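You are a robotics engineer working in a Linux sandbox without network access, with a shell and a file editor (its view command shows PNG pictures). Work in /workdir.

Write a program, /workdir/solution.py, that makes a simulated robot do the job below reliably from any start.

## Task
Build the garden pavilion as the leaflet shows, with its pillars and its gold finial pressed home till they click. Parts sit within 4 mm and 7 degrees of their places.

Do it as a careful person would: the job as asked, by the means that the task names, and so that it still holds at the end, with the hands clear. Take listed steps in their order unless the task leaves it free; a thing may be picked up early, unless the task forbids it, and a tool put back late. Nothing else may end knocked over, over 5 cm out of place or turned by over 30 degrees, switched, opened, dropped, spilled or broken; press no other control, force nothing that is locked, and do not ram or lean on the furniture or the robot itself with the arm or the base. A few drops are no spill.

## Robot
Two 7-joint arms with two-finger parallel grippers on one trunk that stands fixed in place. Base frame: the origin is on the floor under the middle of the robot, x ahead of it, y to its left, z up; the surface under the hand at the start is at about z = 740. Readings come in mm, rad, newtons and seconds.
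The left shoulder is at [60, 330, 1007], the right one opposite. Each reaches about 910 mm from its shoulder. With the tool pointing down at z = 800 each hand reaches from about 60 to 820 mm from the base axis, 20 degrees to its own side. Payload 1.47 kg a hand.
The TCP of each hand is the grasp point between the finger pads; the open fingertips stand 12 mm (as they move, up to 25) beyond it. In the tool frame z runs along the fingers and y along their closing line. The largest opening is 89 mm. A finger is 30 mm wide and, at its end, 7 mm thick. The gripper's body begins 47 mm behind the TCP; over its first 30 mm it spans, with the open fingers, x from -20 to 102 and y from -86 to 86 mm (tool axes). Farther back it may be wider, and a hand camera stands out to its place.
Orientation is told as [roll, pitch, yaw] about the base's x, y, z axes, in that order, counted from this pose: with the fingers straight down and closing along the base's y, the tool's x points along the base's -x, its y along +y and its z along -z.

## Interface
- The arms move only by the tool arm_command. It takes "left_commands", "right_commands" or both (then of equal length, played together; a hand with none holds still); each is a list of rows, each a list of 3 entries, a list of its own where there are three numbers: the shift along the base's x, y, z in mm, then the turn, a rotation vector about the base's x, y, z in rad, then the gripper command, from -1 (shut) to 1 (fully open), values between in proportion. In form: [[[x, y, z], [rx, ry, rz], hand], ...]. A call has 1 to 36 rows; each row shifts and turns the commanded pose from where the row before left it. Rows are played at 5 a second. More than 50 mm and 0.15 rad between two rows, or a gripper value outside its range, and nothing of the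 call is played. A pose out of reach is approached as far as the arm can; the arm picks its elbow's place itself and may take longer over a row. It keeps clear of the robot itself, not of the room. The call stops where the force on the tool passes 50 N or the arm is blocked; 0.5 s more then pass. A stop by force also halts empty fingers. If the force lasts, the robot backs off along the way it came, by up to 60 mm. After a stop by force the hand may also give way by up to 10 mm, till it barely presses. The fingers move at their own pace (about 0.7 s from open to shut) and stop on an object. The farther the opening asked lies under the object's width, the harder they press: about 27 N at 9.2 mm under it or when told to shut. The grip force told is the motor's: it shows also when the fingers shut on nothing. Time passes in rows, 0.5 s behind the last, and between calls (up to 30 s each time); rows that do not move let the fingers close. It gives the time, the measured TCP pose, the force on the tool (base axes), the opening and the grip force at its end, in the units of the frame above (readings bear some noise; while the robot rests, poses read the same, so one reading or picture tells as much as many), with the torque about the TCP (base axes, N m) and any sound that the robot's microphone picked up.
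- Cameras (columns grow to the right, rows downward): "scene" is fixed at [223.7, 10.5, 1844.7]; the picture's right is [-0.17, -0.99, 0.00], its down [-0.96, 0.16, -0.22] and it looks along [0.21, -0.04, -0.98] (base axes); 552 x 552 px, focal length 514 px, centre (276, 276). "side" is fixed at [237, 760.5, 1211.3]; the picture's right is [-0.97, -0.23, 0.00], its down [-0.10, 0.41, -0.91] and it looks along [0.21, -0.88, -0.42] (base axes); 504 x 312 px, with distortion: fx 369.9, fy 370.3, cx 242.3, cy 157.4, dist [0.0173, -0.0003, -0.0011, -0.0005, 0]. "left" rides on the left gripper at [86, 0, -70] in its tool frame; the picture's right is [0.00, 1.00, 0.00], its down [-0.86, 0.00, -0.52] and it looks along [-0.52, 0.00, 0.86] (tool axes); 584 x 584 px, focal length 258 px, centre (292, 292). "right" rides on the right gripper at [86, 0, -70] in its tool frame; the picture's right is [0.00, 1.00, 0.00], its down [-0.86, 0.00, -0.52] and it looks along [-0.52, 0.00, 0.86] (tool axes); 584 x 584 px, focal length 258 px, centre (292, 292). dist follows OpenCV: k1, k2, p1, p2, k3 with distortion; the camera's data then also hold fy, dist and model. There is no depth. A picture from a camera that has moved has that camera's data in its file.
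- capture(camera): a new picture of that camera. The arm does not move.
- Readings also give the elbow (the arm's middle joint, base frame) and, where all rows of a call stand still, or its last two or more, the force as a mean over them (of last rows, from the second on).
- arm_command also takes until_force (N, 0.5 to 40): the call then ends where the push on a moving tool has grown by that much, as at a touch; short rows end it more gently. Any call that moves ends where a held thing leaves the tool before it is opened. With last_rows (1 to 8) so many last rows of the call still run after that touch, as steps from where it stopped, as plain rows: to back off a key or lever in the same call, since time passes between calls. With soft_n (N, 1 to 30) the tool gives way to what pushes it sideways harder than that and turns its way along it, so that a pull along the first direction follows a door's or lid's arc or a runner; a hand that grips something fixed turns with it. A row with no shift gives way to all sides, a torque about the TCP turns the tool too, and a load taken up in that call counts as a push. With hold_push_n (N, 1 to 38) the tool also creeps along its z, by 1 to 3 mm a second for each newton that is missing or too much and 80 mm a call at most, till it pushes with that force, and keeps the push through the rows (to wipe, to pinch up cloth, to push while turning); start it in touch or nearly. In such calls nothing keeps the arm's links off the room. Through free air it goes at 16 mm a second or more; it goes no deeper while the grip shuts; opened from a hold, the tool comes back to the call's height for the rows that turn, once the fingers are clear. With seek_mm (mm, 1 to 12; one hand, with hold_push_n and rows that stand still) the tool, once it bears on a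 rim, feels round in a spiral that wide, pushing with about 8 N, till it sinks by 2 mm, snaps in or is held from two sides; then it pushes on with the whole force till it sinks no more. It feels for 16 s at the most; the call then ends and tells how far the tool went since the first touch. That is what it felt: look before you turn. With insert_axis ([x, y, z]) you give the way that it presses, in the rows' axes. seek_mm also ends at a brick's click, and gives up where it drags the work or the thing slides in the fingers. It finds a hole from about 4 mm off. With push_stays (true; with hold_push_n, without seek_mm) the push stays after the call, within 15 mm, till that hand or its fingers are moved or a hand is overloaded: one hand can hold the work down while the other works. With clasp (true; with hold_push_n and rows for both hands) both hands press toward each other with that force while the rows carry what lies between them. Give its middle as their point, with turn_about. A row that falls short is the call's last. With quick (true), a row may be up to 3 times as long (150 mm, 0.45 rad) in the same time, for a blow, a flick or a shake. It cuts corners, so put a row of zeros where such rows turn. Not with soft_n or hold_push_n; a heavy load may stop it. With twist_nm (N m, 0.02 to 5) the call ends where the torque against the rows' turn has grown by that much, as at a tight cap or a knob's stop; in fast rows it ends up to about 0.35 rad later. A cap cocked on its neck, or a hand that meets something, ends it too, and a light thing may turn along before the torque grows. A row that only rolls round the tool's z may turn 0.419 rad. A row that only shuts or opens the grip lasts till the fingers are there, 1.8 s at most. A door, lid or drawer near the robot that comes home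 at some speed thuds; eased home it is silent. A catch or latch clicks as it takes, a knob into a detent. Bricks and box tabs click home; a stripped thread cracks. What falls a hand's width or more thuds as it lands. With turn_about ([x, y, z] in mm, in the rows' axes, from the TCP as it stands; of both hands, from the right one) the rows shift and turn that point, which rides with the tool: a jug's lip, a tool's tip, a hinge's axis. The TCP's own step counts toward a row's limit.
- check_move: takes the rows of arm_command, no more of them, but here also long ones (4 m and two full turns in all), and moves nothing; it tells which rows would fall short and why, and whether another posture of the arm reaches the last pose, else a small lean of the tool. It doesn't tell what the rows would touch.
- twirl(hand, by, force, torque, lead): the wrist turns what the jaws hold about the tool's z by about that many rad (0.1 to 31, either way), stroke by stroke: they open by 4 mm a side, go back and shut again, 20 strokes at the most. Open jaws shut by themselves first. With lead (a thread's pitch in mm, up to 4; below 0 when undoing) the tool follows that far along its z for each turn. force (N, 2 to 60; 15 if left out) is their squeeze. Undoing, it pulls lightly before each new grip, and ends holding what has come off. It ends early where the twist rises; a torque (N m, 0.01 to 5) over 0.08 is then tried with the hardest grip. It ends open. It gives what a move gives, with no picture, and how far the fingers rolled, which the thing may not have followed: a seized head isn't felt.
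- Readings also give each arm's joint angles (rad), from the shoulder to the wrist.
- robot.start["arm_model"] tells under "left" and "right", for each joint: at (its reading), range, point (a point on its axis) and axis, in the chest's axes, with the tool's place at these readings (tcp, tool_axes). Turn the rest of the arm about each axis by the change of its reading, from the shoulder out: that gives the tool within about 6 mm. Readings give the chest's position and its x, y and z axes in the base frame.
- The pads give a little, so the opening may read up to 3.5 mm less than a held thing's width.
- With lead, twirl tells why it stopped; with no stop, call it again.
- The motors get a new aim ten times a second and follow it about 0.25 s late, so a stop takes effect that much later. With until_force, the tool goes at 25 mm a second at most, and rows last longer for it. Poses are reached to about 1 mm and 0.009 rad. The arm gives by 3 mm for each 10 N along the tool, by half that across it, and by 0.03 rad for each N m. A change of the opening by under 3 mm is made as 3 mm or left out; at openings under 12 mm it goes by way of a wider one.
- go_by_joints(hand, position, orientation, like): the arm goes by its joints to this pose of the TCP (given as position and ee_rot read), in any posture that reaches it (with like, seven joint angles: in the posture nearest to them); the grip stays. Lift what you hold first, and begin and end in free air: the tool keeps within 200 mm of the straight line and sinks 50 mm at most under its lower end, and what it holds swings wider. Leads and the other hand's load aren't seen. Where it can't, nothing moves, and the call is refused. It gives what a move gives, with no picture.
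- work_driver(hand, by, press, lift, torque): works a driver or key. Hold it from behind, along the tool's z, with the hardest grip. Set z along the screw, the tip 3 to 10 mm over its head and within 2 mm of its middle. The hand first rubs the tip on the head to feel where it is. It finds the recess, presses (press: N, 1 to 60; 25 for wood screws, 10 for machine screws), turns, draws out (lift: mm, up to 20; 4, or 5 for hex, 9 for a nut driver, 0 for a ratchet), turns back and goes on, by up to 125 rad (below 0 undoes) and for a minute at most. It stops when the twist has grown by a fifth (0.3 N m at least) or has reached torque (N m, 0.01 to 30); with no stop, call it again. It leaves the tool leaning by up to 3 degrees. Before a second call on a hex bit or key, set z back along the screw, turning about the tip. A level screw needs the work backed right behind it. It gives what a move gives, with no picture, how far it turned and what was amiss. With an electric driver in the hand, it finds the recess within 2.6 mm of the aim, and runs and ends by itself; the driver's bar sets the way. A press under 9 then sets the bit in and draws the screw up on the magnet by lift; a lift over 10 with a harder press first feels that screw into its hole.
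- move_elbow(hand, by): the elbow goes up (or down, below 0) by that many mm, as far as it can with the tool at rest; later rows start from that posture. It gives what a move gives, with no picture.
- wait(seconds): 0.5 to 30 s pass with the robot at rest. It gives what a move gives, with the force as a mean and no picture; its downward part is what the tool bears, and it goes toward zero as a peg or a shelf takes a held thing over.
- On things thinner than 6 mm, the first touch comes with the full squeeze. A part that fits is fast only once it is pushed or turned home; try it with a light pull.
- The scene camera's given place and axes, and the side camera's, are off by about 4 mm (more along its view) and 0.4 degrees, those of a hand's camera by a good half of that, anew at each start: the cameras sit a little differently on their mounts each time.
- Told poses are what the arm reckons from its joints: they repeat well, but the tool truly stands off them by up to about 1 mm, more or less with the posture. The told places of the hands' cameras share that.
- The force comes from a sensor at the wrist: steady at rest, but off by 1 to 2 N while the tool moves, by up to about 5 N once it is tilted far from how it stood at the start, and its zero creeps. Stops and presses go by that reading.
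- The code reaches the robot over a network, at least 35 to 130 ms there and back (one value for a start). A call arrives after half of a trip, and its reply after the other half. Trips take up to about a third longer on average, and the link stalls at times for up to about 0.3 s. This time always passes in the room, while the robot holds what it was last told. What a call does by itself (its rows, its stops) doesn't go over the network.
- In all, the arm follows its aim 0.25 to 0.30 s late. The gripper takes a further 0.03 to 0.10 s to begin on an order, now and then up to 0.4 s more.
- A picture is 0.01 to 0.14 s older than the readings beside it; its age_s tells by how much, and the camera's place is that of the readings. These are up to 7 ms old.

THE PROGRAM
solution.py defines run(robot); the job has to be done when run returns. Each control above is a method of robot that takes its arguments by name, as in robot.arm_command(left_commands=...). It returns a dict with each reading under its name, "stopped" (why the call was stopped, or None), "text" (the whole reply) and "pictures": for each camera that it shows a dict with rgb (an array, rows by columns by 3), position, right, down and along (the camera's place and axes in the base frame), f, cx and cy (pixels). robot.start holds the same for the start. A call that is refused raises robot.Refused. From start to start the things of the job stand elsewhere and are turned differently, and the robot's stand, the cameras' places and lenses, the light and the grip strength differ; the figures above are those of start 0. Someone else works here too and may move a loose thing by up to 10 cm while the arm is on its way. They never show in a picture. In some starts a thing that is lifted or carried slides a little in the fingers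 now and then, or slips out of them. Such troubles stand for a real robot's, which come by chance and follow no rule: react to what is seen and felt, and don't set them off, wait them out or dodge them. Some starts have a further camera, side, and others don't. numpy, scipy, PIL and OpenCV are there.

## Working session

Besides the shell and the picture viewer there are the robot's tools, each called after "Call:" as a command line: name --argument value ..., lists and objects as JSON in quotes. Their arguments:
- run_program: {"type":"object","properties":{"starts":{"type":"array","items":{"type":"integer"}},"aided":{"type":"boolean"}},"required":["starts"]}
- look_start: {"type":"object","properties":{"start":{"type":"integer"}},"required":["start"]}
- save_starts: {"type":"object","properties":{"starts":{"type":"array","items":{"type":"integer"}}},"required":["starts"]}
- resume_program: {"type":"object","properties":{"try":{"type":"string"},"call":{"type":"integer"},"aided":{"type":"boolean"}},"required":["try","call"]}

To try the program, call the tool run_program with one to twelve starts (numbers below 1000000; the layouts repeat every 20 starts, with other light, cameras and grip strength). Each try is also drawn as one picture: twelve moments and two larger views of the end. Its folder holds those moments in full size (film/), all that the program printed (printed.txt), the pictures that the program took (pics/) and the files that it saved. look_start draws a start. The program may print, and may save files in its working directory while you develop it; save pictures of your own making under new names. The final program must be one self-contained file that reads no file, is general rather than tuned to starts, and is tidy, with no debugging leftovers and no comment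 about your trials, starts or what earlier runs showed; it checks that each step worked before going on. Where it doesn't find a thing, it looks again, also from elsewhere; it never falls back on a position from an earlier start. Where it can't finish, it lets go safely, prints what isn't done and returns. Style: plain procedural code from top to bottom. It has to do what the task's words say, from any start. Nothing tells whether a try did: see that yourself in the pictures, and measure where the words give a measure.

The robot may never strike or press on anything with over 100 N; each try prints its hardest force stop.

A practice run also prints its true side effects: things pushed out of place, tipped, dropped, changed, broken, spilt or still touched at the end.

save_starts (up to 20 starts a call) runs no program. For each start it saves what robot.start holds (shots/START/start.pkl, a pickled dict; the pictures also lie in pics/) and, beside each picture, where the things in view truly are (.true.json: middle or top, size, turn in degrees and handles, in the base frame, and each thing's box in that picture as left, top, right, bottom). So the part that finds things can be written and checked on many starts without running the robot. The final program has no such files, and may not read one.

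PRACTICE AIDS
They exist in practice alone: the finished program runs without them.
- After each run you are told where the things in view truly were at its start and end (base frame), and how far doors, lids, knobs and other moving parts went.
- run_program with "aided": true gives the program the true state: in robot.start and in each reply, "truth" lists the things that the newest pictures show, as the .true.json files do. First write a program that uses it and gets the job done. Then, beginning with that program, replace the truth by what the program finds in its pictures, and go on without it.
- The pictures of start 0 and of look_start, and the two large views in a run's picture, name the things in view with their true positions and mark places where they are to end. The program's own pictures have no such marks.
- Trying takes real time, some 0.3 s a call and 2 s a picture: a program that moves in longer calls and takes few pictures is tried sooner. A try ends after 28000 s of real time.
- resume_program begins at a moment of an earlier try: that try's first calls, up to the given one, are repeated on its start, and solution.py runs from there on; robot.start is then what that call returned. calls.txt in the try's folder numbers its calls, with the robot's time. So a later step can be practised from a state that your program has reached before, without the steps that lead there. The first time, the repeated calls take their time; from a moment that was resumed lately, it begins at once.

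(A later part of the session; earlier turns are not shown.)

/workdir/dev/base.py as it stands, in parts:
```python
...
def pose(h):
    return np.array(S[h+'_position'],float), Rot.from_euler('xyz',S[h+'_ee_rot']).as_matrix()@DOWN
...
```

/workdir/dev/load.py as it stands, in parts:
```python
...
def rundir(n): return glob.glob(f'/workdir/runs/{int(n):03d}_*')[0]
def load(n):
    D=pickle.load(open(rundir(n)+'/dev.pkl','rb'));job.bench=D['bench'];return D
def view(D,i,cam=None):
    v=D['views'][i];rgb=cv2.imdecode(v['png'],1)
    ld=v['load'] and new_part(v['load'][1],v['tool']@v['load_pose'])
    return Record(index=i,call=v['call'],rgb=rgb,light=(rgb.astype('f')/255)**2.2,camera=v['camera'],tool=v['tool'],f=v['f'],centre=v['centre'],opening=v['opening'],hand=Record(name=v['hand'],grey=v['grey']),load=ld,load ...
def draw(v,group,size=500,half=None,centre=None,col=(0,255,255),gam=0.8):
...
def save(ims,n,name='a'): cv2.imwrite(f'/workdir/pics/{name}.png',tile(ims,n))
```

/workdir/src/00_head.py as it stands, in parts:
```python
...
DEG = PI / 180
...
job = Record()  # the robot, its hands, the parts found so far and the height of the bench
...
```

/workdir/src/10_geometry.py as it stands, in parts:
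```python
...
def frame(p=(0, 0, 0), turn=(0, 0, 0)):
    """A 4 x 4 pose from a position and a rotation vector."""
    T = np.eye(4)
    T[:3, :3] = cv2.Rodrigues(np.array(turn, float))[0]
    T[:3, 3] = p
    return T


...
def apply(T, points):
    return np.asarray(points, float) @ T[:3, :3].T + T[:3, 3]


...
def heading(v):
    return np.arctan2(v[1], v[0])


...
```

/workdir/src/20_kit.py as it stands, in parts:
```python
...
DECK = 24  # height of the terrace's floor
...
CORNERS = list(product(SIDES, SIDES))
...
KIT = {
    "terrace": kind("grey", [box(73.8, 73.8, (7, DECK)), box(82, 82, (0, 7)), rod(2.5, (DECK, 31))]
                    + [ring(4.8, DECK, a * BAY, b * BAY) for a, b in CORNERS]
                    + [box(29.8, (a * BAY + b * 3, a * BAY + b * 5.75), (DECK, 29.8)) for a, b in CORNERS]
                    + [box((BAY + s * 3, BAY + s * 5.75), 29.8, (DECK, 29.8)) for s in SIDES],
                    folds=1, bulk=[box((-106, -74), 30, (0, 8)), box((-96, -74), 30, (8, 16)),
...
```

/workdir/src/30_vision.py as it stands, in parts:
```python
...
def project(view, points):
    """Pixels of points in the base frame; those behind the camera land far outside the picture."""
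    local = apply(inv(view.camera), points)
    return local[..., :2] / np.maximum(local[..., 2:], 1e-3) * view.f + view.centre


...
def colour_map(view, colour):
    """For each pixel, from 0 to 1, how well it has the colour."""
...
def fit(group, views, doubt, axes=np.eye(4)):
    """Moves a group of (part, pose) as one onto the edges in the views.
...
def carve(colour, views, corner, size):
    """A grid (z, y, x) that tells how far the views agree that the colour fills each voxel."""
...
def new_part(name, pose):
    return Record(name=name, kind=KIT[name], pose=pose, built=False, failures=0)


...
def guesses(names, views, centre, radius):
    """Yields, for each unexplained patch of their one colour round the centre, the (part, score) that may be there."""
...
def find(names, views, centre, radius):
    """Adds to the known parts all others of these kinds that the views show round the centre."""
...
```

Call:
run_program --starts '[2,3,12,13,17,18]'

```text
start 2: the program ran to its end; ended at 87 s after 46 calls; force stops 0; side effects: none; picture: runs/008_start2/film.png
truly, at the start (base frame, mm): stone terrace middle [613.0, -79.0, 755.0], turned 84.0 degrees; tiny round table middle [497.0, 100.0, 760.0], turned -90.0 degrees; gold capital middle [602.0, 396.0, 746.0], turned -58.0 degrees; gold capital middle [497.0, 258.0, 752.0], turned -90.0 degrees; gold capital middle [497.0, 206.0, 752.0], turned -90.0 degrees; gold capital middle [497.0, 154.0, 752.0], turned -90.0 degrees; lattice railing middle [615.0, 319.0, 763.0], turned 0.0 degrees; lattice railing middle [615.0, 281.0, 763.0], turned 0.0 degrees; lattice railing middle [615.0, 243.0, 763.0], turned 0.0 degrees; blue beam middle [615.0, 205.0, 751.0], turned 0.0 degrees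; blue beam middle [615.0, 129.0, 751.0], turned 0.0 degrees; green beam middle [615.0, 167.0, 751.0], turned 0.0 degrees; green beam middle [615.0, 91.0, 751.0], turned 0.0 degrees; large roof middle [666.0, -397.0, 778.0], turned -90.0 degrees; window storey middle [500.0, -456.0, 761.0], turned -15.0 degrees; small roof middle [525.0, -276.0, 776.0], turned -90.0 degrees
truly, at the end (base frame, mm): stone terrace middle [613.0, -79.0, 755.0], turned 84.0 degrees; tiny round table middle [497.0, 100.0, 760.0], turned -90.0 degrees; gold capital middle [602.0, 396.0, 746.0], turned -58.0 degrees; gold capital middle [497.0, 258.0, 752.0], turned -90.0 degrees; gold capital middle [497.0, 206.0, 752.0], turned -90.0 degrees; gold capital middle [497.0, 154.0, 752.0], turned -90.0 degrees; lattice railing middle [615.0, 319.0, 763.0], turned 0.0 degrees; lattice railing middle [615.0, 281.0, 763.0], turned 0.0 degrees; lattice railing middle [615.0, 243.0, 763.0], turned 0.0 degrees; blue beam middle [615.0, 205.0, 751.0], turned 0.0 degrees; blue beam middle [615.0, 129.0, 751.0], turned 0.0 degrees; green beam middle [615.0, 167.0, 751.0], turned 0.0 degrees; green beam middle [615.0, 91.0, 751.0], turned 0.0 degrees; large roof middle [666.0, -397.0, 778.0], turned -90.0 degrees; window storey middle [500.0, -456.0, 761.0], turned -15.0 degrees; small roof middle [525.0, -276.0, 776.0], turned -90.0 degrees

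start 3: the program ran to its end; ended at 87 s after 46 calls; force stops 0; side effects: none; picture: runs/008_start3/film.png
truly, at the start (base frame, mm): stone terrace middle [446.0, -22.0, 755.0], turned -173.0 degrees; tiny round table middle [301.0, 149.0, 760.0], turned -90.0 degrees; gold capital middle [301.0, 432.0, 746.0], turned -169.0 degrees; gold capital middle [301.0, 307.0, 752.0], turned -90.0 degrees; gold capital middle [301.0, 255.0, 752.0], turned -90.0 degrees; gold capital middle [301.0, 203.0, 752.0], turned -90.0 degrees; lattice railing middle [419.0, 367.0, 763.0], turned 0.0 degrees; lattice railing middle [419.0, 329.0, 763.0], turned 0.0 degrees; lattice railing middle [419.0, 291.0, 763.0], turned 0.0 degrees; blue beam middle [419.0, 253.0, 751.0], turned 0.0 degrees; blue beam middle [419.0, 177.0, 751.0], turned 0.0 degrees; green beam middle [419.0, 215.0, 751.0], turned 0.0 degrees; green beam middle [419.0, 139.0, 751.0], turned 0.0 degrees; large roof middle [506.0, -329.0, 778.0], turned -95.0 degrees; window storey middle [340.0, -398.0, 761.0], turned -54.0 degrees; small roof middle [331.0, -228.0, 776.0], turned -90.0 degrees
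truly, at the end (base frame, mm): stone terrace middle [446.0, -22.0, 755.0], turned -173.0 degrees; tiny round table middle [301.0, 149.0, 760.0], turned -90.0 degrees; gold capital middle [301.0, 432.0, 746.0], turned -169.0 degrees; gold capital middle [301.0, 307.0, 752.0], turned -90.0 degrees; gold capital middle [301.0, 255.0, 752.0], turned -90.0 degrees; gold capital middle [301.0, 203.0, 752.0], turned -90.0 degrees; lattice railing middle [419.0, 367.0, 763.0], turned 0.0 degrees; lattice railing middle [419.0, 329.0, 763.0], turned 0.0 degrees; lattice railing middle [419.0, 291.0, 763.0], turned 0.0 degrees; blue beam middle [419.0, 253.0, 751.0], turned 0.0 degrees; blue beam middle [419.0, 177.0, 751.0], turned 0.0 degrees; green beam middle [419.0, 215.0, 751.0], turned 0.0 degrees; green beam middle [419.0, 139.0, 751.0], turned 0.0 degrees; large roof middle [506.0, -329.0, 778.0], turned -95.0 degrees; window storey middle [340.0, -398.0, 761.0], turned -54.0 degrees; small roof middle [331.0, -228.0, 776.0], turned -90.0 degrees

start 12: the program ran to its end; ended at 91 s after 46 calls; force stops 0; side effects: none; picture: runs/008_start12/film.png
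truly, at the start (base frame, mm): stone terrace middle [345.0, -91.0, 755.0], turned -93.0 degrees; tiny round table middle [297.0, 50.0, 760.0], turned -90.0 degrees; gold capital middle [311.0, 356.0, 746.0], turned 104.0 degrees; gold capital middle [297.0, 208.0, 752.0], turned -90.0 degrees; gold capital middle [297.0, 156.0, 752.0], turned -90.0 degrees; gold capital middle [297.0, 104.0, 752.0], turned -90.0 degrees; lattice railing middle [415.0, 269.0, 763.0], turned 0.0 degrees; lattice railing middle [415.0, 231.0, 763.0], turned 0.0 degrees; lattice railing middle [415.0, 193.0, 763.0], turned 0.0 degrees; blue beam middle [415.0, 155.0, 751.0], turned 0.0 degrees; blue beam middle [415.0, 79.0, 751.0], turned 0.0 degrees; green beam middle [415.0, 117.0, 751.0], turned 0.0 degrees; green beam middle [415.0, 41.0, 751.0], turned 0.0 degrees; large roof middle [460.0, -439.0, 778.0], turned -86.0 degrees; window storey middle [319.0, -464.0, 761.0], turned 167.0 degrees; small roof middle [310.0, -330.0, 776.0], turned -86.0 degrees
truly, at the end (base frame, mm): stone terrace middle [345.0, -91.0, 755.0], turned -93.0 degrees; tiny round table middle [297.0, 50.0, 760.0], turned -90.0 degrees; gold capital middle [311.0, 356.0, 746.0], turned 104.0 degrees; gold capital middle [297.0, 208.0, 752.0], turned -90.0 degrees; gold capital middle [297.0, 156.0, 752.0], turned -90.0 degrees; gold capital middle [297.0, 104.0, 752.0], turned -90.0 degrees; lattice railing middle [415.0, 269.0, 763.0], turned 0.0 degrees; lattice railing middle [415.0, 231.0, 763.0], turned 0.0 degrees; lattice railing middle [415.0, 193.0, 763.0], turned 0.0 degrees; blue beam middle [415.0, 155.0, 751.0], turned 0.0 degrees; blue beam middle [415.0, 79.0, 751.0], turned 0.0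 degrees; green beam middle [415.0, 117.0, 751.0], turned 0.0 degrees; green beam middle [415.0, 41.0, 751.0], turned 0.0 degrees; large roof middle [460.0, -439.0, 778.0], turned -86.0 degrees; window storey middle [319.0, -464.0, 761.0], turned 167.0 degrees; small roof middle [310.0, -330.0, 776.0], turned -86.0 degrees

start 13: the program ran to its end; ended at 85 s after 46 calls; force stops 0; side effects: none; picture: runs/008_start13/film.png
truly, at the start (base frame, mm): stone terrace middle [403.0, -162.0, 755.0], turned -71.0 degrees; tiny round table middle [294.0, 0.0, 760.0], turned -91.0 degrees; gold capital middle [394.0, 307.0, 746.0], turned 132.0 degrees; gold capital middle [295.0, 158.0, 752.0], turned -91.0 degrees; gold capital middle [294.0, 106.0, 752.0], turned -91.0 degrees; gold capital middle [294.0, 54.0, 752.0], turned -91.0 degrees; lattice railing middle [414.0, 218.0, 763.0], turned -1.0 degrees; lattice railing middle [413.0, 180.0, 763.0], turned -1.0 degrees; lattice railing middle [413.0, 142.0, 763.0], turned -1.0 degrees; blue beam middle [412.0, 104.0, 751.0], turned -1.0 degrees; blue beam middle [412.0, 28.0, 751.0], turned -1.0 degrees; green beam middle [412.0, 66.0, 751.0], turned -1.0 degrees; green beam middle [411.0, -10.0, 751.0], turned -1.0 degrees; large roof middle [471.0, -501.0, 778.0], turned -84.0 degrees; window storey middle [322.0, -539.0, 761.0], turned -84.0 degrees; small roof middle [317.0, -397.0, 776.0], turned -84.0 degrees
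truly, at the end (base frame, mm): stone terrace middle [403.0, -162.0, 755.0], turned -71.0 degrees; tiny round table middle [294.0, 0.0, 760.0], turned -91.0 degrees; gold capital middle [394.0, 307.0, 746.0], turned 132.0 degrees; gold capital middle [295.0, 158.0, 752.0], turned -91.0 degrees; gold capital middle [294.0, 106.0, 752.0], turned -91.0 degrees; gold capital middle [294.0, 54.0, 752.0], turned -91.0 degrees; lattice railing middle [414.0, 218.0, 763.0], turned -1.0 degrees; lattice railing middle [413.0, 180.0, 763.0], turned -1.0 degrees; lattice railing middle [413.0, 142.0, 763.0], turned -1.0 degrees; blue beam middle [412.0, 104.0, 751.0], turned -1.0 degrees; blue beam middle [412.0, 28.0, 751.0], turned -1.0 degrees; green beam middle [412.0, 66.0, 751.0], turned -1.0 degrees; green beam middle [411.0, -10.0, 751.0], turned -1.0 degrees; large roof middle [471.0, -501.0, 778.0], turned -84.0 degrees; window storey middle [322.0, -539.0, 761.0], turned -84.0 degrees; small roof middle [317.0, -397.0, 776.0], turned -84.0 degrees

start 17: the program ran to its end; ended at 84 s after 46 calls; force stops 0; side effects: none; picture: runs/008_start17/film.png
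truly, at the start (base frame, mm): stone terrace middle [437.0, -26.0, 755.0], turned 166.0 degrees; tiny round table middle [347.0, 150.0, 760.0], turned -90.0 degrees; gold capital middle [495.0, 485.0, 746.0], turned -80.0 degrees; gold capital middle [347.0, 308.0, 752.0], turned -90.0 degrees; gold capital middle [347.0, 256.0, 752.0], turned -90.0 degrees; gold capital middle [347.0, 204.0, 752.0], turned -90.0 degrees; lattice railing middle [465.0, 369.0, 763.0], turned 0.0 degrees; lattice railing middle [465.0, 331.0, 763.0], turned 0.0 degrees; lattice railing middle [465.0, 293.0, 763.0], turned 0.0 degrees; blue beam middle [465.0, 255.0, 751.0], turned 0.0 degrees; blue beam middle [465.0, 179.0, 751.0], turned 0.0 degrees; green beam middle [465.0, 217.0, 751.0], turned 0.0 degrees; green beam middle [465.0, 141.0, 751.0], turned 0.0 degrees; large roof middle [523.0, -348.0, 778.0], turned -90.0 degrees; window storey middle [368.0, -395.0, 761.0], turned 22.0 degrees; small roof middle [381.0, -228.0, 776.0], turned -90.0 degrees
truly, at the end (base frame, mm): stone terrace middle [437.0, -26.0, 755.0], turned 166.0 degrees; tiny round table middle [347.0, 150.0, 760.0], turned -90.0 degrees; gold capital middle [495.0, 485.0, 746.0], turned -80.0 degrees; gold capital middle [347.0, 308.0, 752.0], turned -90.0 degrees; gold capital middle [347.0, 256.0, 752.0], turned -90.0 degrees; gold capital middle [347.0, 204.0, 752.0], turned -90.0 degrees; lattice railing middle [465.0, 369.0, 763.0], turned 0.0 degrees; lattice railing middle [465.0, 331.0, 763.0], turned 0.0 degrees; lattice railing middle [465.0, 293.0, 763.0], turned 0.0 degrees; blue beam middle [465.0, 255.0, 751.0], turned 0.0 degrees; blue beam middle [465.0, 179.0, 751.0], turned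 0.0 degrees; green beam middle [465.0, 217.0, 751.0], turned 0.0 degrees; green beam middle [465.0, 141.0, 751.0], turned 0.0 degrees; large roof middle [523.0, -348.0, 778.0], turned -90.0 degrees; window storey middle [368.0, -395.0, 761.0], turned 22.0 degrees; small roof middle [381.0, -228.0, 776.0], turned -90.0 degrees

start 18: the program ran to its end; ended at 86 s after 46 calls; force stops 0; side effects: none; picture: runs/008_start18/film.png
truly, at the start (base frame, mm): stone terrace middle [508.0, -170.0, 755.0], turned -102.0 degrees; tiny round table middle [380.0, -1.0, 760.0], turned -90.0 degrees; gold capital middle [381.0, 228.0, 752.0], turned 119.0 degrees; gold capital middle [380.0, 157.0, 752.0], turned -90.0 degrees; gold capital middle [380.0, 105.0, 752.0], turned -90.0 degrees; gold capital middle [380.0, 53.0, 752.0], turned -90.0 degrees; lattice railing middle [499.0, 217.0, 763.0], turned 0.0 degrees; lattice railing middle [498.0, 179.0, 763.0], turned 0.0 degrees; lattice railing middle [498.0, 141.0, 763.0], turned 0.0 degrees; blue beam middle [498.0, 103.0, 751.0], turned 0.0 degrees; blue beam middle [498.0, 27.0, 751.0], turned 0.0 degrees; green beam middle [498.0, 65.0, 751.0], turned 0.0 degrees; green beam middle [498.0, -11.0, 751.0], turned 0.0 degrees; large roof middle [628.0, -506.0, 778.0], turned 86.0 degrees; window storey middle [459.0, -529.0, 761.0], turned -28.0 degrees; small roof middle [449.0, -370.0, 776.0], turned -91.0 degrees
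truly, at the end (base frame, mm): stone terrace middle [508.0, -170.0, 755.0], turned -102.0 degrees; tiny round table middle [380.0, -1.0, 760.0], turned -90.0 degrees; gold capital middle [381.0, 228.0, 752.0], turned 119.0 degrees; gold capital middle [380.0, 157.0, 752.0], turned -90.0 degrees; gold capital middle [380.0, 105.0, 752.0], turned -90.0 degrees; gold capital middle [380.0, 53.0, 752.0], turned -90.0 degrees; lattice railing middle [499.0, 217.0, 763.0], turned 0.0 degrees; lattice railing middle [498.0, 179.0, 763.0], turned 0.0 degrees; lattice railing middle [498.0, 141.0, 763.0], turned 0.0 degrees; blue beam middle [498.0, 103.0, 751.0], turned 0.0 degrees; blue beam middle [498.0, 27.0, 751.0], turned 0.0 degrees; green beam middle [498.0, 65.0, 751.0], turned 0.0 degrees; green beam middle [498.0, -11.0, 751.0], turned 0.0 degrees; large roof middle [628.0, -506.0, 778.0], turned 86.0 degrees; window storey middle [459.0, -529.0, 761.0], turned -28.0 degrees; small roof middle [449.0, -370.0, 776.0], turned -91.0 degrees
```

```bash
cd /workdir; grep -h -E "calibrated|real" runs/008_*/log.txt
sed -i "s#def rundir(n): .*#def rundir(n): n=str(n).split('.');return glob.glob(f'/workdir/runs/{int(n[0]):03d}_start'+(n[1] if len(n)>1 else '*'))[0]#" dev/load.py
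cat > dev/t_find.py <<'EOF'
from dev.load import *
import dev.load as L, collections
for n in sys.argv[1:]:
    D=load(n);log=[]
    L.note=lambda *a:log.append(a)
    job.terrace=new_part('terrace',[F for F in D['fits'] if F['group'][0][1]=='terrace' and F['views'][0]<18][-1]['group'][0][2]);job.terrace.built=True;job.parts=[job.terrace]
    c=job.terrace.pose[:3,3];names=[k for k in KIT if k!='terrace'];t=time.time()
    VR=[view(D,i) for i in range(9,13)];VL=[view(D,i) for i in range(18,22)]
    find(names,VR,c+(-30,-285,0),240);find(names,VL,c+(-30,300,0),240)
    print(n,round(time.time()-t),dict(collections.Counter(p.name for p in job.parts)))
    acc={tuple(a[2]) for a in log if a[0]=='found'}
    print(' ok ',' '.join(f"{a[1][:5]}:{a[2]:.2f}/{a[3]:.2f}"+(f"/L{a[5]}" if a[5]>2 else '') for a in log if a[0]!='found' and tuple(a[4]) in acc))
    print(' rej',' '.join(f"{a[1][:5]}:{a[2]:.2f}/{a[3]:.2f}/L{a[5]}" for a in log if a[0]!='found' and tuple(a[4]) not in acc and a[3]>.42),len(log))
    G=[(p,p.pose) for p in job.parts]
    save([draw(v,G,640,half=200,centre=(292,200)) for v in (VR[0],VR[2],VL[0],VL[2])],2,'f'+n)
EOF
python3 dev/t_find.py 8.2 8.3 8.12 > /tmp/o1 & python3 dev/t_find.py 8.13 8.17 8.18; wait; cat /tmp/o1
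```

```text
[19] calibrated right [ 1.57  0.42 -4.93] [ 0.34 -6.85 12.68] [-2.05 -1.82  0.02] 0.134
[38] calibrated left [0.88 0.55 2.36] [-0.8  -6.97 23.31] [-1.65  1.25 -0.16] 0.155
[46] real 79.741 cpu 8.389
[19] calibrated right [-2.12  1.65 -4.25] [ 0.42 -5.05 10.94] [-1.95  0.49 -0.32] 0.151
[38] calibrated left [ 0.45 -1.27  1.52] [-2.2  -9.9  18.24] [-1.53  0.07  0.14] 0.198
[46] real 75.411 cpu 7.734
[19] calibrated right [-1.1   0.6  -0.35] [-1.63 -3.04 10.97] [ 3.24 -2.88 -1.04] 0.121
[38] calibrated left [ 0.42 -0.8   0.27] [ 0.34  1.28 -4.31] [2.01 0.56 0.71] 0.093
[46] real 72.913 cpu 6.821
[19] calibrated right [0.68 2.03 5.29] [-0.09 -6.69 10.31] [ 0.41  0.64 -0.62] 0.125
[38] calibrated left [ 3.19 -0.37 -2.44] [-0.51 -0.17 10.72] [-1.01  0.31  0.91] 0.114
[46] real 75.514 cpu 6.048
[19] calibrated right [ 3.24 -1.1   1.48] [  1.88   8.27 -14.07] [ 1.57  2.9  -1.04] 0.086
[38] calibrated left [-0.47  2.16 -3.97] [ 0.33  2.49 -5.04] [1.53 0.87 1.68] 0.171
[46] real 71.49 cpu 4.796
[19] calibrated right [-0.71 -0.27 -1.87] [  1.71   8.39 -20.62] [ 0.89 -0.03 -0.33] 0.18
[38] calibrated left [-0.87  0.78 -5.72] [ -1.24   1.94 -13.98] [-1.2  -1.14  0.97] 0.121
[46] real 78.928 cpu 7.394
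8.13 57 {'terrace': 1, 'small roof': 1, 'window storey': 1, 'finial': 1, 'table': 1, 'blue beam': 2, 'green beam': 2, 'pillar': 4, 'railing': 3, 'capital': 4}
 ok  small:0.55/0.89 windo:0.57/0.84 finia:0.86/0.88 table:0.73/0.68 blue :0.72/0.70 blue :0.74/0.72 green:0.70/0.73 green:0.74/0.76 pilla:0.71/0.60 pilla:0.79/0.61 pilla:0.74/0.67 raili:0.44/0.71 raili:0.45/0.76 raili:0.39/0.68 pilla:0.67/0.60 capit:0.85/0.72 capit:0.90/0.75 capit:0.76/0.73 capit:0.86/0.72
 rej pilla:0.39/0.46/L90 capit:0.85/0.51/L1 capit:0.81/0.52/L180 blue :0.77/0.57/L89 blue :0.60/0.43/L90 green:0.73/0.56/L91 capit:0.80/0.43/L83 capit:0.82/0.48/L179 capit:0.82/0.47/L83 capit:0.87/0.49/L180 finia:0.80/0.44/L0 capit:0.71/0.49/L180 capit:0.86/0.51/L180 193
8.17 44 {'terrace': 1, 'small roof': 1, 'large roof': 1, 'window storey': 1, 'finial': 1, 'table': 1, 'blue beam': 2, 'green beam': 2, 'pillar': 4, 'railing': 3, 'capital': 4}
 ok  small:0.57/0.72 large:0.49/0.80 windo:0.58/0.67 finia:0.86/0.72 table:0.69/0.85 blue :0.73/0.97 blue :0.54/0.56 green:0.74/0.98 green:0.75/0.99 pilla:0.80/0.83 pilla:0.73/0.78 pilla:0.75/0.76 raili:0.43/0.83 raili:0.41/0.81 pilla:0.66/0.74 raili:0.46/0.84 capit:0.93/0.96 capit:0.93/0.95 capit:0.83/0.93 capit:0.60/0.90
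 rej raili:0.35/0.46/L1 capit:0.87/0.55/L0 capit:0.85/0.49/L180 blue :0.80/0.55/L89 green:0.78/0.60/L90 green:0.79/0.57/L90 capit:0.84/0.50/L83 capit:0.88/0.55/L180 capit:0.84/0.46/L83 capit:0.88/0.53/L180 finia:0.83/0.43/L0 capit:0.77/0.45/L83 capit:0.80/0.55/L180 finia:0.76/0.43/L0 capit:0.60/0.47/L179 148
8.18 59 {'terrace': 1, 'railing': 4, 'window storey': 1, 'finial': 1, 'table': 1, 'blue beam': 2, 'green beam': 2, 'pillar': 4, 'capital': 4}
 ok  raili:0.50/0.50/L90 windo:0.55/0.71 finia:0.90/0.73 table:0.69/0.90 blue :0.75/0.98 blue :0.73/0.95 green:0.73/0.98 green:0.77/0.99 pilla:0.72/0.77 pilla:0.75/0.84 pilla:0.77/0.83 raili:0.44/0.87 raili:0.45/0.86 pilla:0.69/0.80 raili:0.39/0.85 capit:0.79/0.91 capit:0.92/0.93 capit:0.82/0.92 capit:0.71/0.89
 rej table:0.40/0.46/L1 raili:0.33/0.45/L90 raili:0.32/0.44/L90 pilla:0.23/0.46/L90 pilla:0.25/0.43/L1 pilla:0.23/0.48/L90 pilla:0.26/0.43/L1 pilla:0.23/0.46/L90 raili:0.42/0.44/L0 capit:0.85/0.51/L0 capit:0.83/0.53/L180 table:0.40/0.46/L180 blue :0.77/0.54/L91 blue :0.82/0.59/L89 green:0.78/0.45/L90 capit:0.77/0.44/L83 capit:0.75/0.51/L180 finia:0.72/0.43/L0 capit:0.83/0.48/L83 capit:0.87/0.53/L180 capit:0.76/0.43/L83 capit:0.80/0.56/L180 finia:0.73/0.43/L0 capit:0.68/0.44/L180 210
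8.2 63 {'terrace': 1, 'small roof': 1, 'large roof': 1, 'table': 2, 'window storey': 1, 'finial': 1, 'blue beam': 2, 'green beam': 2, 'pillar': 4, 'railing': 3, 'capital': 4}
 ok  small:0.57/0.80 large:0.48/0.73 table:0.45/0.50 windo:0.62/0.80 finia:0.90/0.75 table:0.74/0.83 blue :0.78/0.99 blue :0.73/0.99 green:0.76/0.95 green:0.78/0.99 pilla:0.77/0.82 pilla:0.74/0.79 pilla:0.75/0.74 raili:0.39/0.76 raili:0.43/0.88 raili:0.46/0.80 pilla:0.66/0.66 capit:0.93/0.92 capit:0.93/0.89 capit:0.66/0.88 capit:0.56/0.90
 rej table:0.39/0.46/L180 table:0.39/0.45/L180 table:0.39/0.45/L180 table:0.43/0.44/L66 table:0.55/0.46/L180 pilla:0.22/0.43/L1 pilla:0.21/0.43/L2 raili:0.39/0.54/L1 capit:0.88/0.51/L0 capit:0.84/0.45/L83 capit:0.87/0.53/L180 blue :0.81/0.57/L89 blue :0.78/0.54/L91 green:0.77/0.57/L91 green:0.80/0.58/L89 capit:0.84/0.43/L83 capit:0.89/0.53/L180 finia:0.83/0.43/L1 capit:0.91/0.52/L180 finia:0.84/0.47/L0 capit:0.64/0.48/L180 capit:0.57/0.51/L180 finia:0.49/0.43/L0 210
8.3 64 {'terrace': 1, 'window storey': 1, 'finial': 1, 'table': 1, 'blue beam': 2, 'green beam': 2, 'pillar': 4, 'railing': 3, 'capital': 4}
 ok  windo:0.53/0.66 finia:0.88/0.62 table:0.52/0.86 blue :0.77/0.93 blue :0.69/0.97 green:0.77/0.94 green:0.74/0.95 pilla:0.64/0.69 pilla:0.80/0.70 pilla:0.70/0.67 raili:0.42/0.89 raili:0.39/0.75 raili:0.37/0.67 pilla:0.82/0.77 capit:0.66/0.91 capit:0.80/0.89 capit:0.56/0.89 capit:0.87/0.87
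 rej raili:0.36/0.49/L90 capit:0.85/0.47/L0 capit:0.81/0.47/L180 table:0.46/0.43/L180 table:0.44/0.46/L180 table:0.53/0.49/L180 table:0.53/0.47/L180 table:0.41/0.43/L180 blue :0.80/0.60/L89 green:0.76/0.58/L91 green:0.81/0.57/L90 capit:0.64/0.47/L83 capit:0.63/0.51/L180 capit:0.75/0.44/L83 capit:0.77/0.54/L180 finia:0.72/0.46/L0 capit:0.53/0.46/L83 capit:0.54/0.50/L180 finia:0.50/0.44/L0 capit:0.89/0.53/L179 219
8.12 53 {'terrace': 1, 'window storey': 1, 'finial': 1, 'table': 1, 'blue beam': 2, 'green beam': 1, 'pillar': 4, 'railing': 4, 'capital': 4}
 ok  windo:0.55/0.78 finia:0.87/0.74 table:0.72/0.54 blue :0.70/0.69 blue :0.71/0.55 green:0.69/0.70 pilla:0.42/0.75 raili:0.29/0.55 pilla:0.65/0.89 pilla:0.72/0.66 raili:0.43/0.74 raili:0.44/0.67 pilla:0.74/0.75 raili:0.42/0.75 capit:0.79/0.64 capit:0.91/0.62 capit:0.74/0.58 capit:0.87/0.73
 rej raili:0.44/0.44/L0 capit:0.86/0.48/L0 capit:0.86/0.43/L83 capit:0.82/0.45/L180 table:0.54/0.46/L66 table:0.44/0.44/L0 blue :0.76/0.48/L90 green:0.72/0.52/L90 green:0.48/0.43/L0 green:0.59/0.47/L90 pilla:0.38/0.44/L90 raili:0.34/0.48/L0 pilla:0.37/0.46/L91 pilla:0.26/0.44/L0 pilla:0.26/0.44/L0 capit:0.75/0.52/L83 capit:0.76/0.52/L179 finia:0.73/0.44/L0 capit:0.81/0.50/L83 capit:0.86/0.45/L180 finia:0.81/0.49/L0 capit:0.66/0.43/L83 capit:0.72/0.49/L180 finia:0.68/0.55/L0 finia:0.62/0.48/L90 capit:0.70/0.49/L83 capit:0.88/0.53/L180 finia:0.75/0.43/L0 208
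```

```bash
cd /workdir && cat > /tmp/a.py <<'EOF'
from dev.load import *
import re
for n in ('8.12','8.13','8.18','8.3'):
    D=load(n);log=open(rundir(n)+'/log.txt').read()
    for h,idx in(('right',range(0,9)),('left',range(13,18))):
        T0=[F for F in D['fits'] if F['views']==[idx[-1]]][0]['result'];t=new_part('terrace',T0);job.parts=[t]
        V=[view(D,i) for i in idx];P=[]
        for v in V:
            p,s=fit([(t,T0)],[v],(4,4,3,.006,.006,.015));p,s=fit([(t,p)],[v],(.5,.5,.5,.004,.004,.004));P.append(p);v.s=s
        marks=np.array([(a*60,b*60,DECK) for a,b in CORNERS])
        for prior in(0.0,1):
            def mis(x):
                pts=apply(T0@frame(x[6:9],x[9:12]),marks)
                return np.r_[np.ravel([project(Record(camera=v.camera@frame(x[:3],x[3:6]),f=v.f,centre=v.centre),pts)-project(v,apply(p,marks)) for v,p in zip(V,P)]),prior*.3*x[:3]/2,prior*.3*x[3:6]/.004]
            x=least_squares(mis,np.zeros(12),x_scale='jac').x;T=T0@frame(x[6:9],x[9:12])
            print(n,h,prior,x[:3],x[3:6]*1e3,T[:3,3],round(heading(T[:3,0])/DEG,2),T[:2,2]*1e3,mis(x)[:-6].std().round(3),np.round([v.s for v in V],2) if prior else V[0].f)
EOF
python3 /tmp/a.py; grep ' \. ' runs/008_start12/log.txt | cut -c1-170 | sed 's/F \[.*\] w//' | tail -12
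```

```text
8.12 right 0.0 [ 1.7   0.48 -4.96] [ 0.58 -4.56  1.2 ] [357.78 -92.41 740.13] -3.35 [ 1.68 -0.51] 0.153 258.2
8.12 right 1 [ 1.66  0.46 -4.87] [ 0.62 -4.41  1.17] [357.79 -92.41 740.06] -3.35 [ 1.66 -0.53] 0.154 [0.91 0.85 0.87 0.82 0.89 0.91 0.96 0.91 0.88]
8.12 left 0.0 [0.87 0.51 2.35] [-1.01 -6.95 23.45] [356.27 -91.02 739.86] -4.55 [-0.42 -0.11] 0.161 258.2
8.12 left 1 [0.51 0.49 2.32] [-1.01 -0.36  4.54] [356.26 -91.04 739.88] -3.4 [ 0.04 -0.05] 0.196 [0.92 0.93 0.97 0.96 0.9 ]
8.13 right 0.0 [-2.09  2.   -4.26] [ 1.69 -2.27 -0.61] [ 414.74 -157.92  739.73] 19.06 [ 0.74 -0.23] 0.131 258.2
8.13 right 1 [-2.09  1.96 -4.19] [ 1.65 -2.26 -0.62] [ 414.74 -157.92  739.67] 19.06 [ 0.74 -0.23] 0.132 [0.89 0.83 0.9  0.95 0.94 0.94 0.9  0.95 0.95]
8.13 left 0.0 [ 0.5  -1.26  1.53] [-2.17 -9.94 17.61] [ 413.26 -158.35  739.82] 18.0 [1.13 1.81] 0.2 258.2
8.13 left 1 [-0.09 -1.08  1.51] [-1.46 -3.52  2.7 ] [ 413.28 -158.37  739.88] 18.92 [1.85 2.18] 0.221 [0.96 0.97 0.89 0.9  0.91]
8.18 right 0.0 [0.82 1.84 5.35] [-0.78 -3.97 -2.12] [ 520.05 -172.83  739.36] -11.52 [ 1.45 -0.39] 0.142 258.2
8.18 right 1 [0.78 1.85 5.28] [-0.87 -3.86 -1.95] [ 520.05 -172.84  739.42] -11.53 [ 1.41 -0.41] 0.143 [0.83 0.82 0.88 0.85 0.88 0.92 0.93 0.94 0.89]
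8.18 left 0.0 [ 3.07 -0.37 -2.47] [-0.57  0.2  11.51] [ 519.12 -172.3   740.3 ] -11.75 [1.31 0.48] 0.112 258.2
8.18 left 1 [ 2.94 -0.33 -2.41] [-0.18  2.93  2.8 ] [ 519.12 -172.3   740.26] -11.23 [1.22 0.57] 0.123 [0.87 0.95 0.94 0.92 0.9 ]
8.3 right 0.0 [-0.3   0.02 -1.95] [ 2.86  2.35 -3.51] [448.37 -34.9  739.77] -82.95 [0.13 0.71] 0.18 258.2
8.3 right 1 [-0.33 -0.01 -1.92] [ 2.79  2.23 -2.37] [448.38 -34.9  739.75] -83.01 [0.16 0.78] 0.181 [0.81 0.91 0.87 0.91 0.87 0.95 0.96 0.94 0.91]
8.3 left 0.0 [-0.79  0.74 -5.78] [ -1.49   1.71 -14.55] [447.06 -33.81 740.65] -82.59 [-0.6   0.78] 0.117 258.2
8.3 left 1 [-0.7   0.82 -5.68] [-0.96 -1.52 -3.22] [447.07 -33.81 740.61] -83.26 [-0.69  0.88] 0.136 [0.88 0.92 0.93 0.94 0.89]
[24]     . r 12  t 50.1 [ 362.4 -418.9  939.2] err [-0.2  0.1 -0.7] [ 8.  1. -5.]  88.7 j [ 1.6  1.  -2.2  2.5  0.8  1.4 -0.1]  
[26]     . r 12  t 53.3 [ 288.2 -411.2  940.3] err [-0.5 -0.4  0.5] [-3.  0. -2.]  88.7 j [ 1.5  1.5 -2.3  2.7  0.9  1.8  1.2]  
[28]     . r 14  t 56.9 [ 330.4 -539.3 1029.9] err [ 0.4  0.7 -0.1] [-0.  3. -4.]  88.7 j [ 1.5  0.7 -2.4  2.3  0.4  1.4 -0.4]  
[29]     . l 30  t 63.6 [374.1 -92.7 898.3] err [ 0.5  1.  -1.5] [-2.  3. -1.]  88.7 j [ 0.7  0.3  0.2  1.9 -0.1  1.  -2.2]  
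[31]     . l 13  t 67.0 [400.7 -17.8 870.3] err [0.4 0.5 0.2] [ 4. -4.  1.]  88.7 j [ 0.5  0.2  0.2  2.2  0.6  0.8 -1.8]  
[33]     . l 13  t 70.4 [348.5 -79.5 900.3] err [-0.2 -0.1  0.5] [ 3. -4. -7.]  88.7 j [ 0.8  0.2  0.2  2.  -0.   0.9  0. ]  
[35]     . l 13  t 73.7 [ 273.6 -107.6  870.8] err [-0.3 -0.2  0.7] [-4. -2.  2.]  88.7 j [ 1.1  0.2  0.2  2.2 -0.6  0.8  1.9]  
[37]     . l 13  t 77.1 [ 354.2 -106.8  898.7] err [ 0.5  0.8 -1.1] [-0. -0.  0.]  88.7 j [ 0.9  0.3  0.1  1.9 -0.   1.   2.3]  
[39]     . l 13  t 81.0 [314.6 261.8 939.5] err [-0.5  0.4 -0.2] [ 1. -3.  1.]  88.7 j [ 0.5 -0.7 -0.2  2.7 -0.2  1.1  2.3]  
[41]     . l 12  t 84.2 [381.5 226.9 940.2] err [ 0.3 -0.3  0.5] [ 8.  5. -2.]  88.7 j [ 1.  -0.5 -0.6  2.5 -0.3  1.1  0.9]  
[43]     . l 12  t 87.4 [349.7 159.1 939.3] err [-1.  -0.2 -0.4] [-2.  5. -3.]  88.7 j [ 1.4 -0.6 -0.7  2.5 -0.4  1.1 -0.3]  
[45]     . l 12  t 90.5 [281.2 185.1 940.2] err [ 0.  -0.6  0.5] [-2. -1. -3.]  88.7 j [ 1.6 -1.1 -0.8  2.7 -0.7  1.4 -1.5]  
```

```bash
cd /workdir && cat > /tmp/b.py <<'EOF'
from dev.load import *
ims=[]
for n in('8.3','8.12','8.18'):
    D=load(n);job.parts=[]
    c=[F for F in D['fits'] if F['group'][0][1]=='terrace'][-1]['result'][:3,3]+(-30,-285,0)
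    V=[view(D,i) for i in range(9,13)]
    G=[]
    for r in guesses(['large roof','small roof'],V,c,240):
        print(n,[(p.name,round(float(s),2),p.pose[:3,3],round(heading(p.pose[:3,0])/DEG%90,1)) for p,s in r]);G+=[(p,p.pose) for p,s in r]
    g=carve('teal',V,c+(-240,-240,-6),[240,240,56])
    ims+=[draw(V[1],G,320,half=200,centre=(292,200)),cv2.resize((colour_map(V[1],'teal')[:400,92:492]*255).astype('uint8'),(320,320))[...,None].repeat(3,2)]
    ims+=[cv2.resize((g[k]*255).astype('uint8'),(320,320))[...,None].repeat(3,2) for k in (11,17)]
save(ims,4)
EOF
python3 /tmp/b.py
```

```text
8.3 [('large roof', 0.49, array([ 475.54, -326.43,  744.64]), np.float64(86.6)), ('small roof', 0.49, array([ 464.63, -298.42,  744.64]), np.float64(1.5))]
8.3 [('large roof', 0.44, array([ 512.15, -372.46,  744.64]), np.float64(45.0)), ('small roof', 0.43, array([ 563.89, -291.35,  744.64]), np.float64(70.7))]
8.3 [('large roof', 0.44, array([ 535.12, -281.09,  744.64]), np.float64(31.9)), ('small roof', 0.46, array([ 570.08, -286.26,  744.64]), np.float64(73.3))]
8.3 [('small roof', 0.59, array([ 335.  , -231.95,  744.64]), np.float64(16.2))]
8.3 [('large roof', 0.34, array([ 512.37, -284.95,  744.64]), np.float64(28.7))]
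8.3 [('large roof', 0.45, array([ 334.67, -249.78,  744.64]), np.float64(44.7))]
8.3 [('large roof', 0.27, array([ 457.43, -347.27,  744.64]), np.float64(24.6)), ('small roof', 0.2, array([ 573.72, -359.08,  744.64]), np.float64(48.7))]
8.12 [('large roof', 0.5, array([ 447.14, -426.67,  743.85]), np.float64(54.8)), ('small roof', 0.52, array([ 506.48, -402.02,  743.85]), np.float64(77.5))]
8.12 [('large roof', 0.59, array([ 423.53, -445.37,  743.85]), np.float64(42.0)), ('small roof', 0.51, array([ 312.08, -330.85,  743.85]), np.float64(8.5))]
8.12 [('large roof', 0.53, array([ 318.13, -332.89,  743.85]), np.float64(87.8)), ('small roof', 0.51, array([ 312.07, -330.88,  743.85]), np.float64(8.9))]
8.12 [('large roof', 0.35, array([ 506.94, -442.23,  743.85]), np.float64(32.3)), ('small roof', 0.36, array([ 513.17, -500.81,  743.85]), np.float64(74.6))]
8.12 [('large roof', 0.34, array([ 504.05, -413.36,  743.85]), np.float64(44.7)), ('small roof', 0.26, array([ 295.32, -314.07,  743.85]), np.float64(87.9))]
8.18 [('large roof', 0.49, array([ 627.79, -508.28,  744.29]), np.float64(82.6)), ('small roof', 0.55, array([ 592.31, -532.13,  744.29]), np.float64(74.0))]
8.18 [('large roof', 0.51, array([ 639.28, -469.58,  744.29]), np.float64(32.2)), ('small roof', 0.51, array([ 679.55, -544.23,  744.29]), np.float64(14.7))]
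8.18 [('large roof', 0.38, array([ 671.26, -531.55,  744.29]), np.float64(26.2)), ('small roof', 0.49, array([ 682.15, -553.04,  744.29]), np.float64(7.3))]
8.18 [('large roof', 0.35, array([ 603.59, -551.44,  744.29]), np.float64(21.7))]
8.18 [('large roof', 0.25, array([ 580.12, -500.32,  744.29]), np.float64(41.6)), ('small roof', 0.19, array([ 696.31, -459.14,  744.29]), np.float64(86.9))]
8.18 [('large roof', 0.5, array([ 463.13, -375.19,  744.29]), np.float64(70.1))]
```

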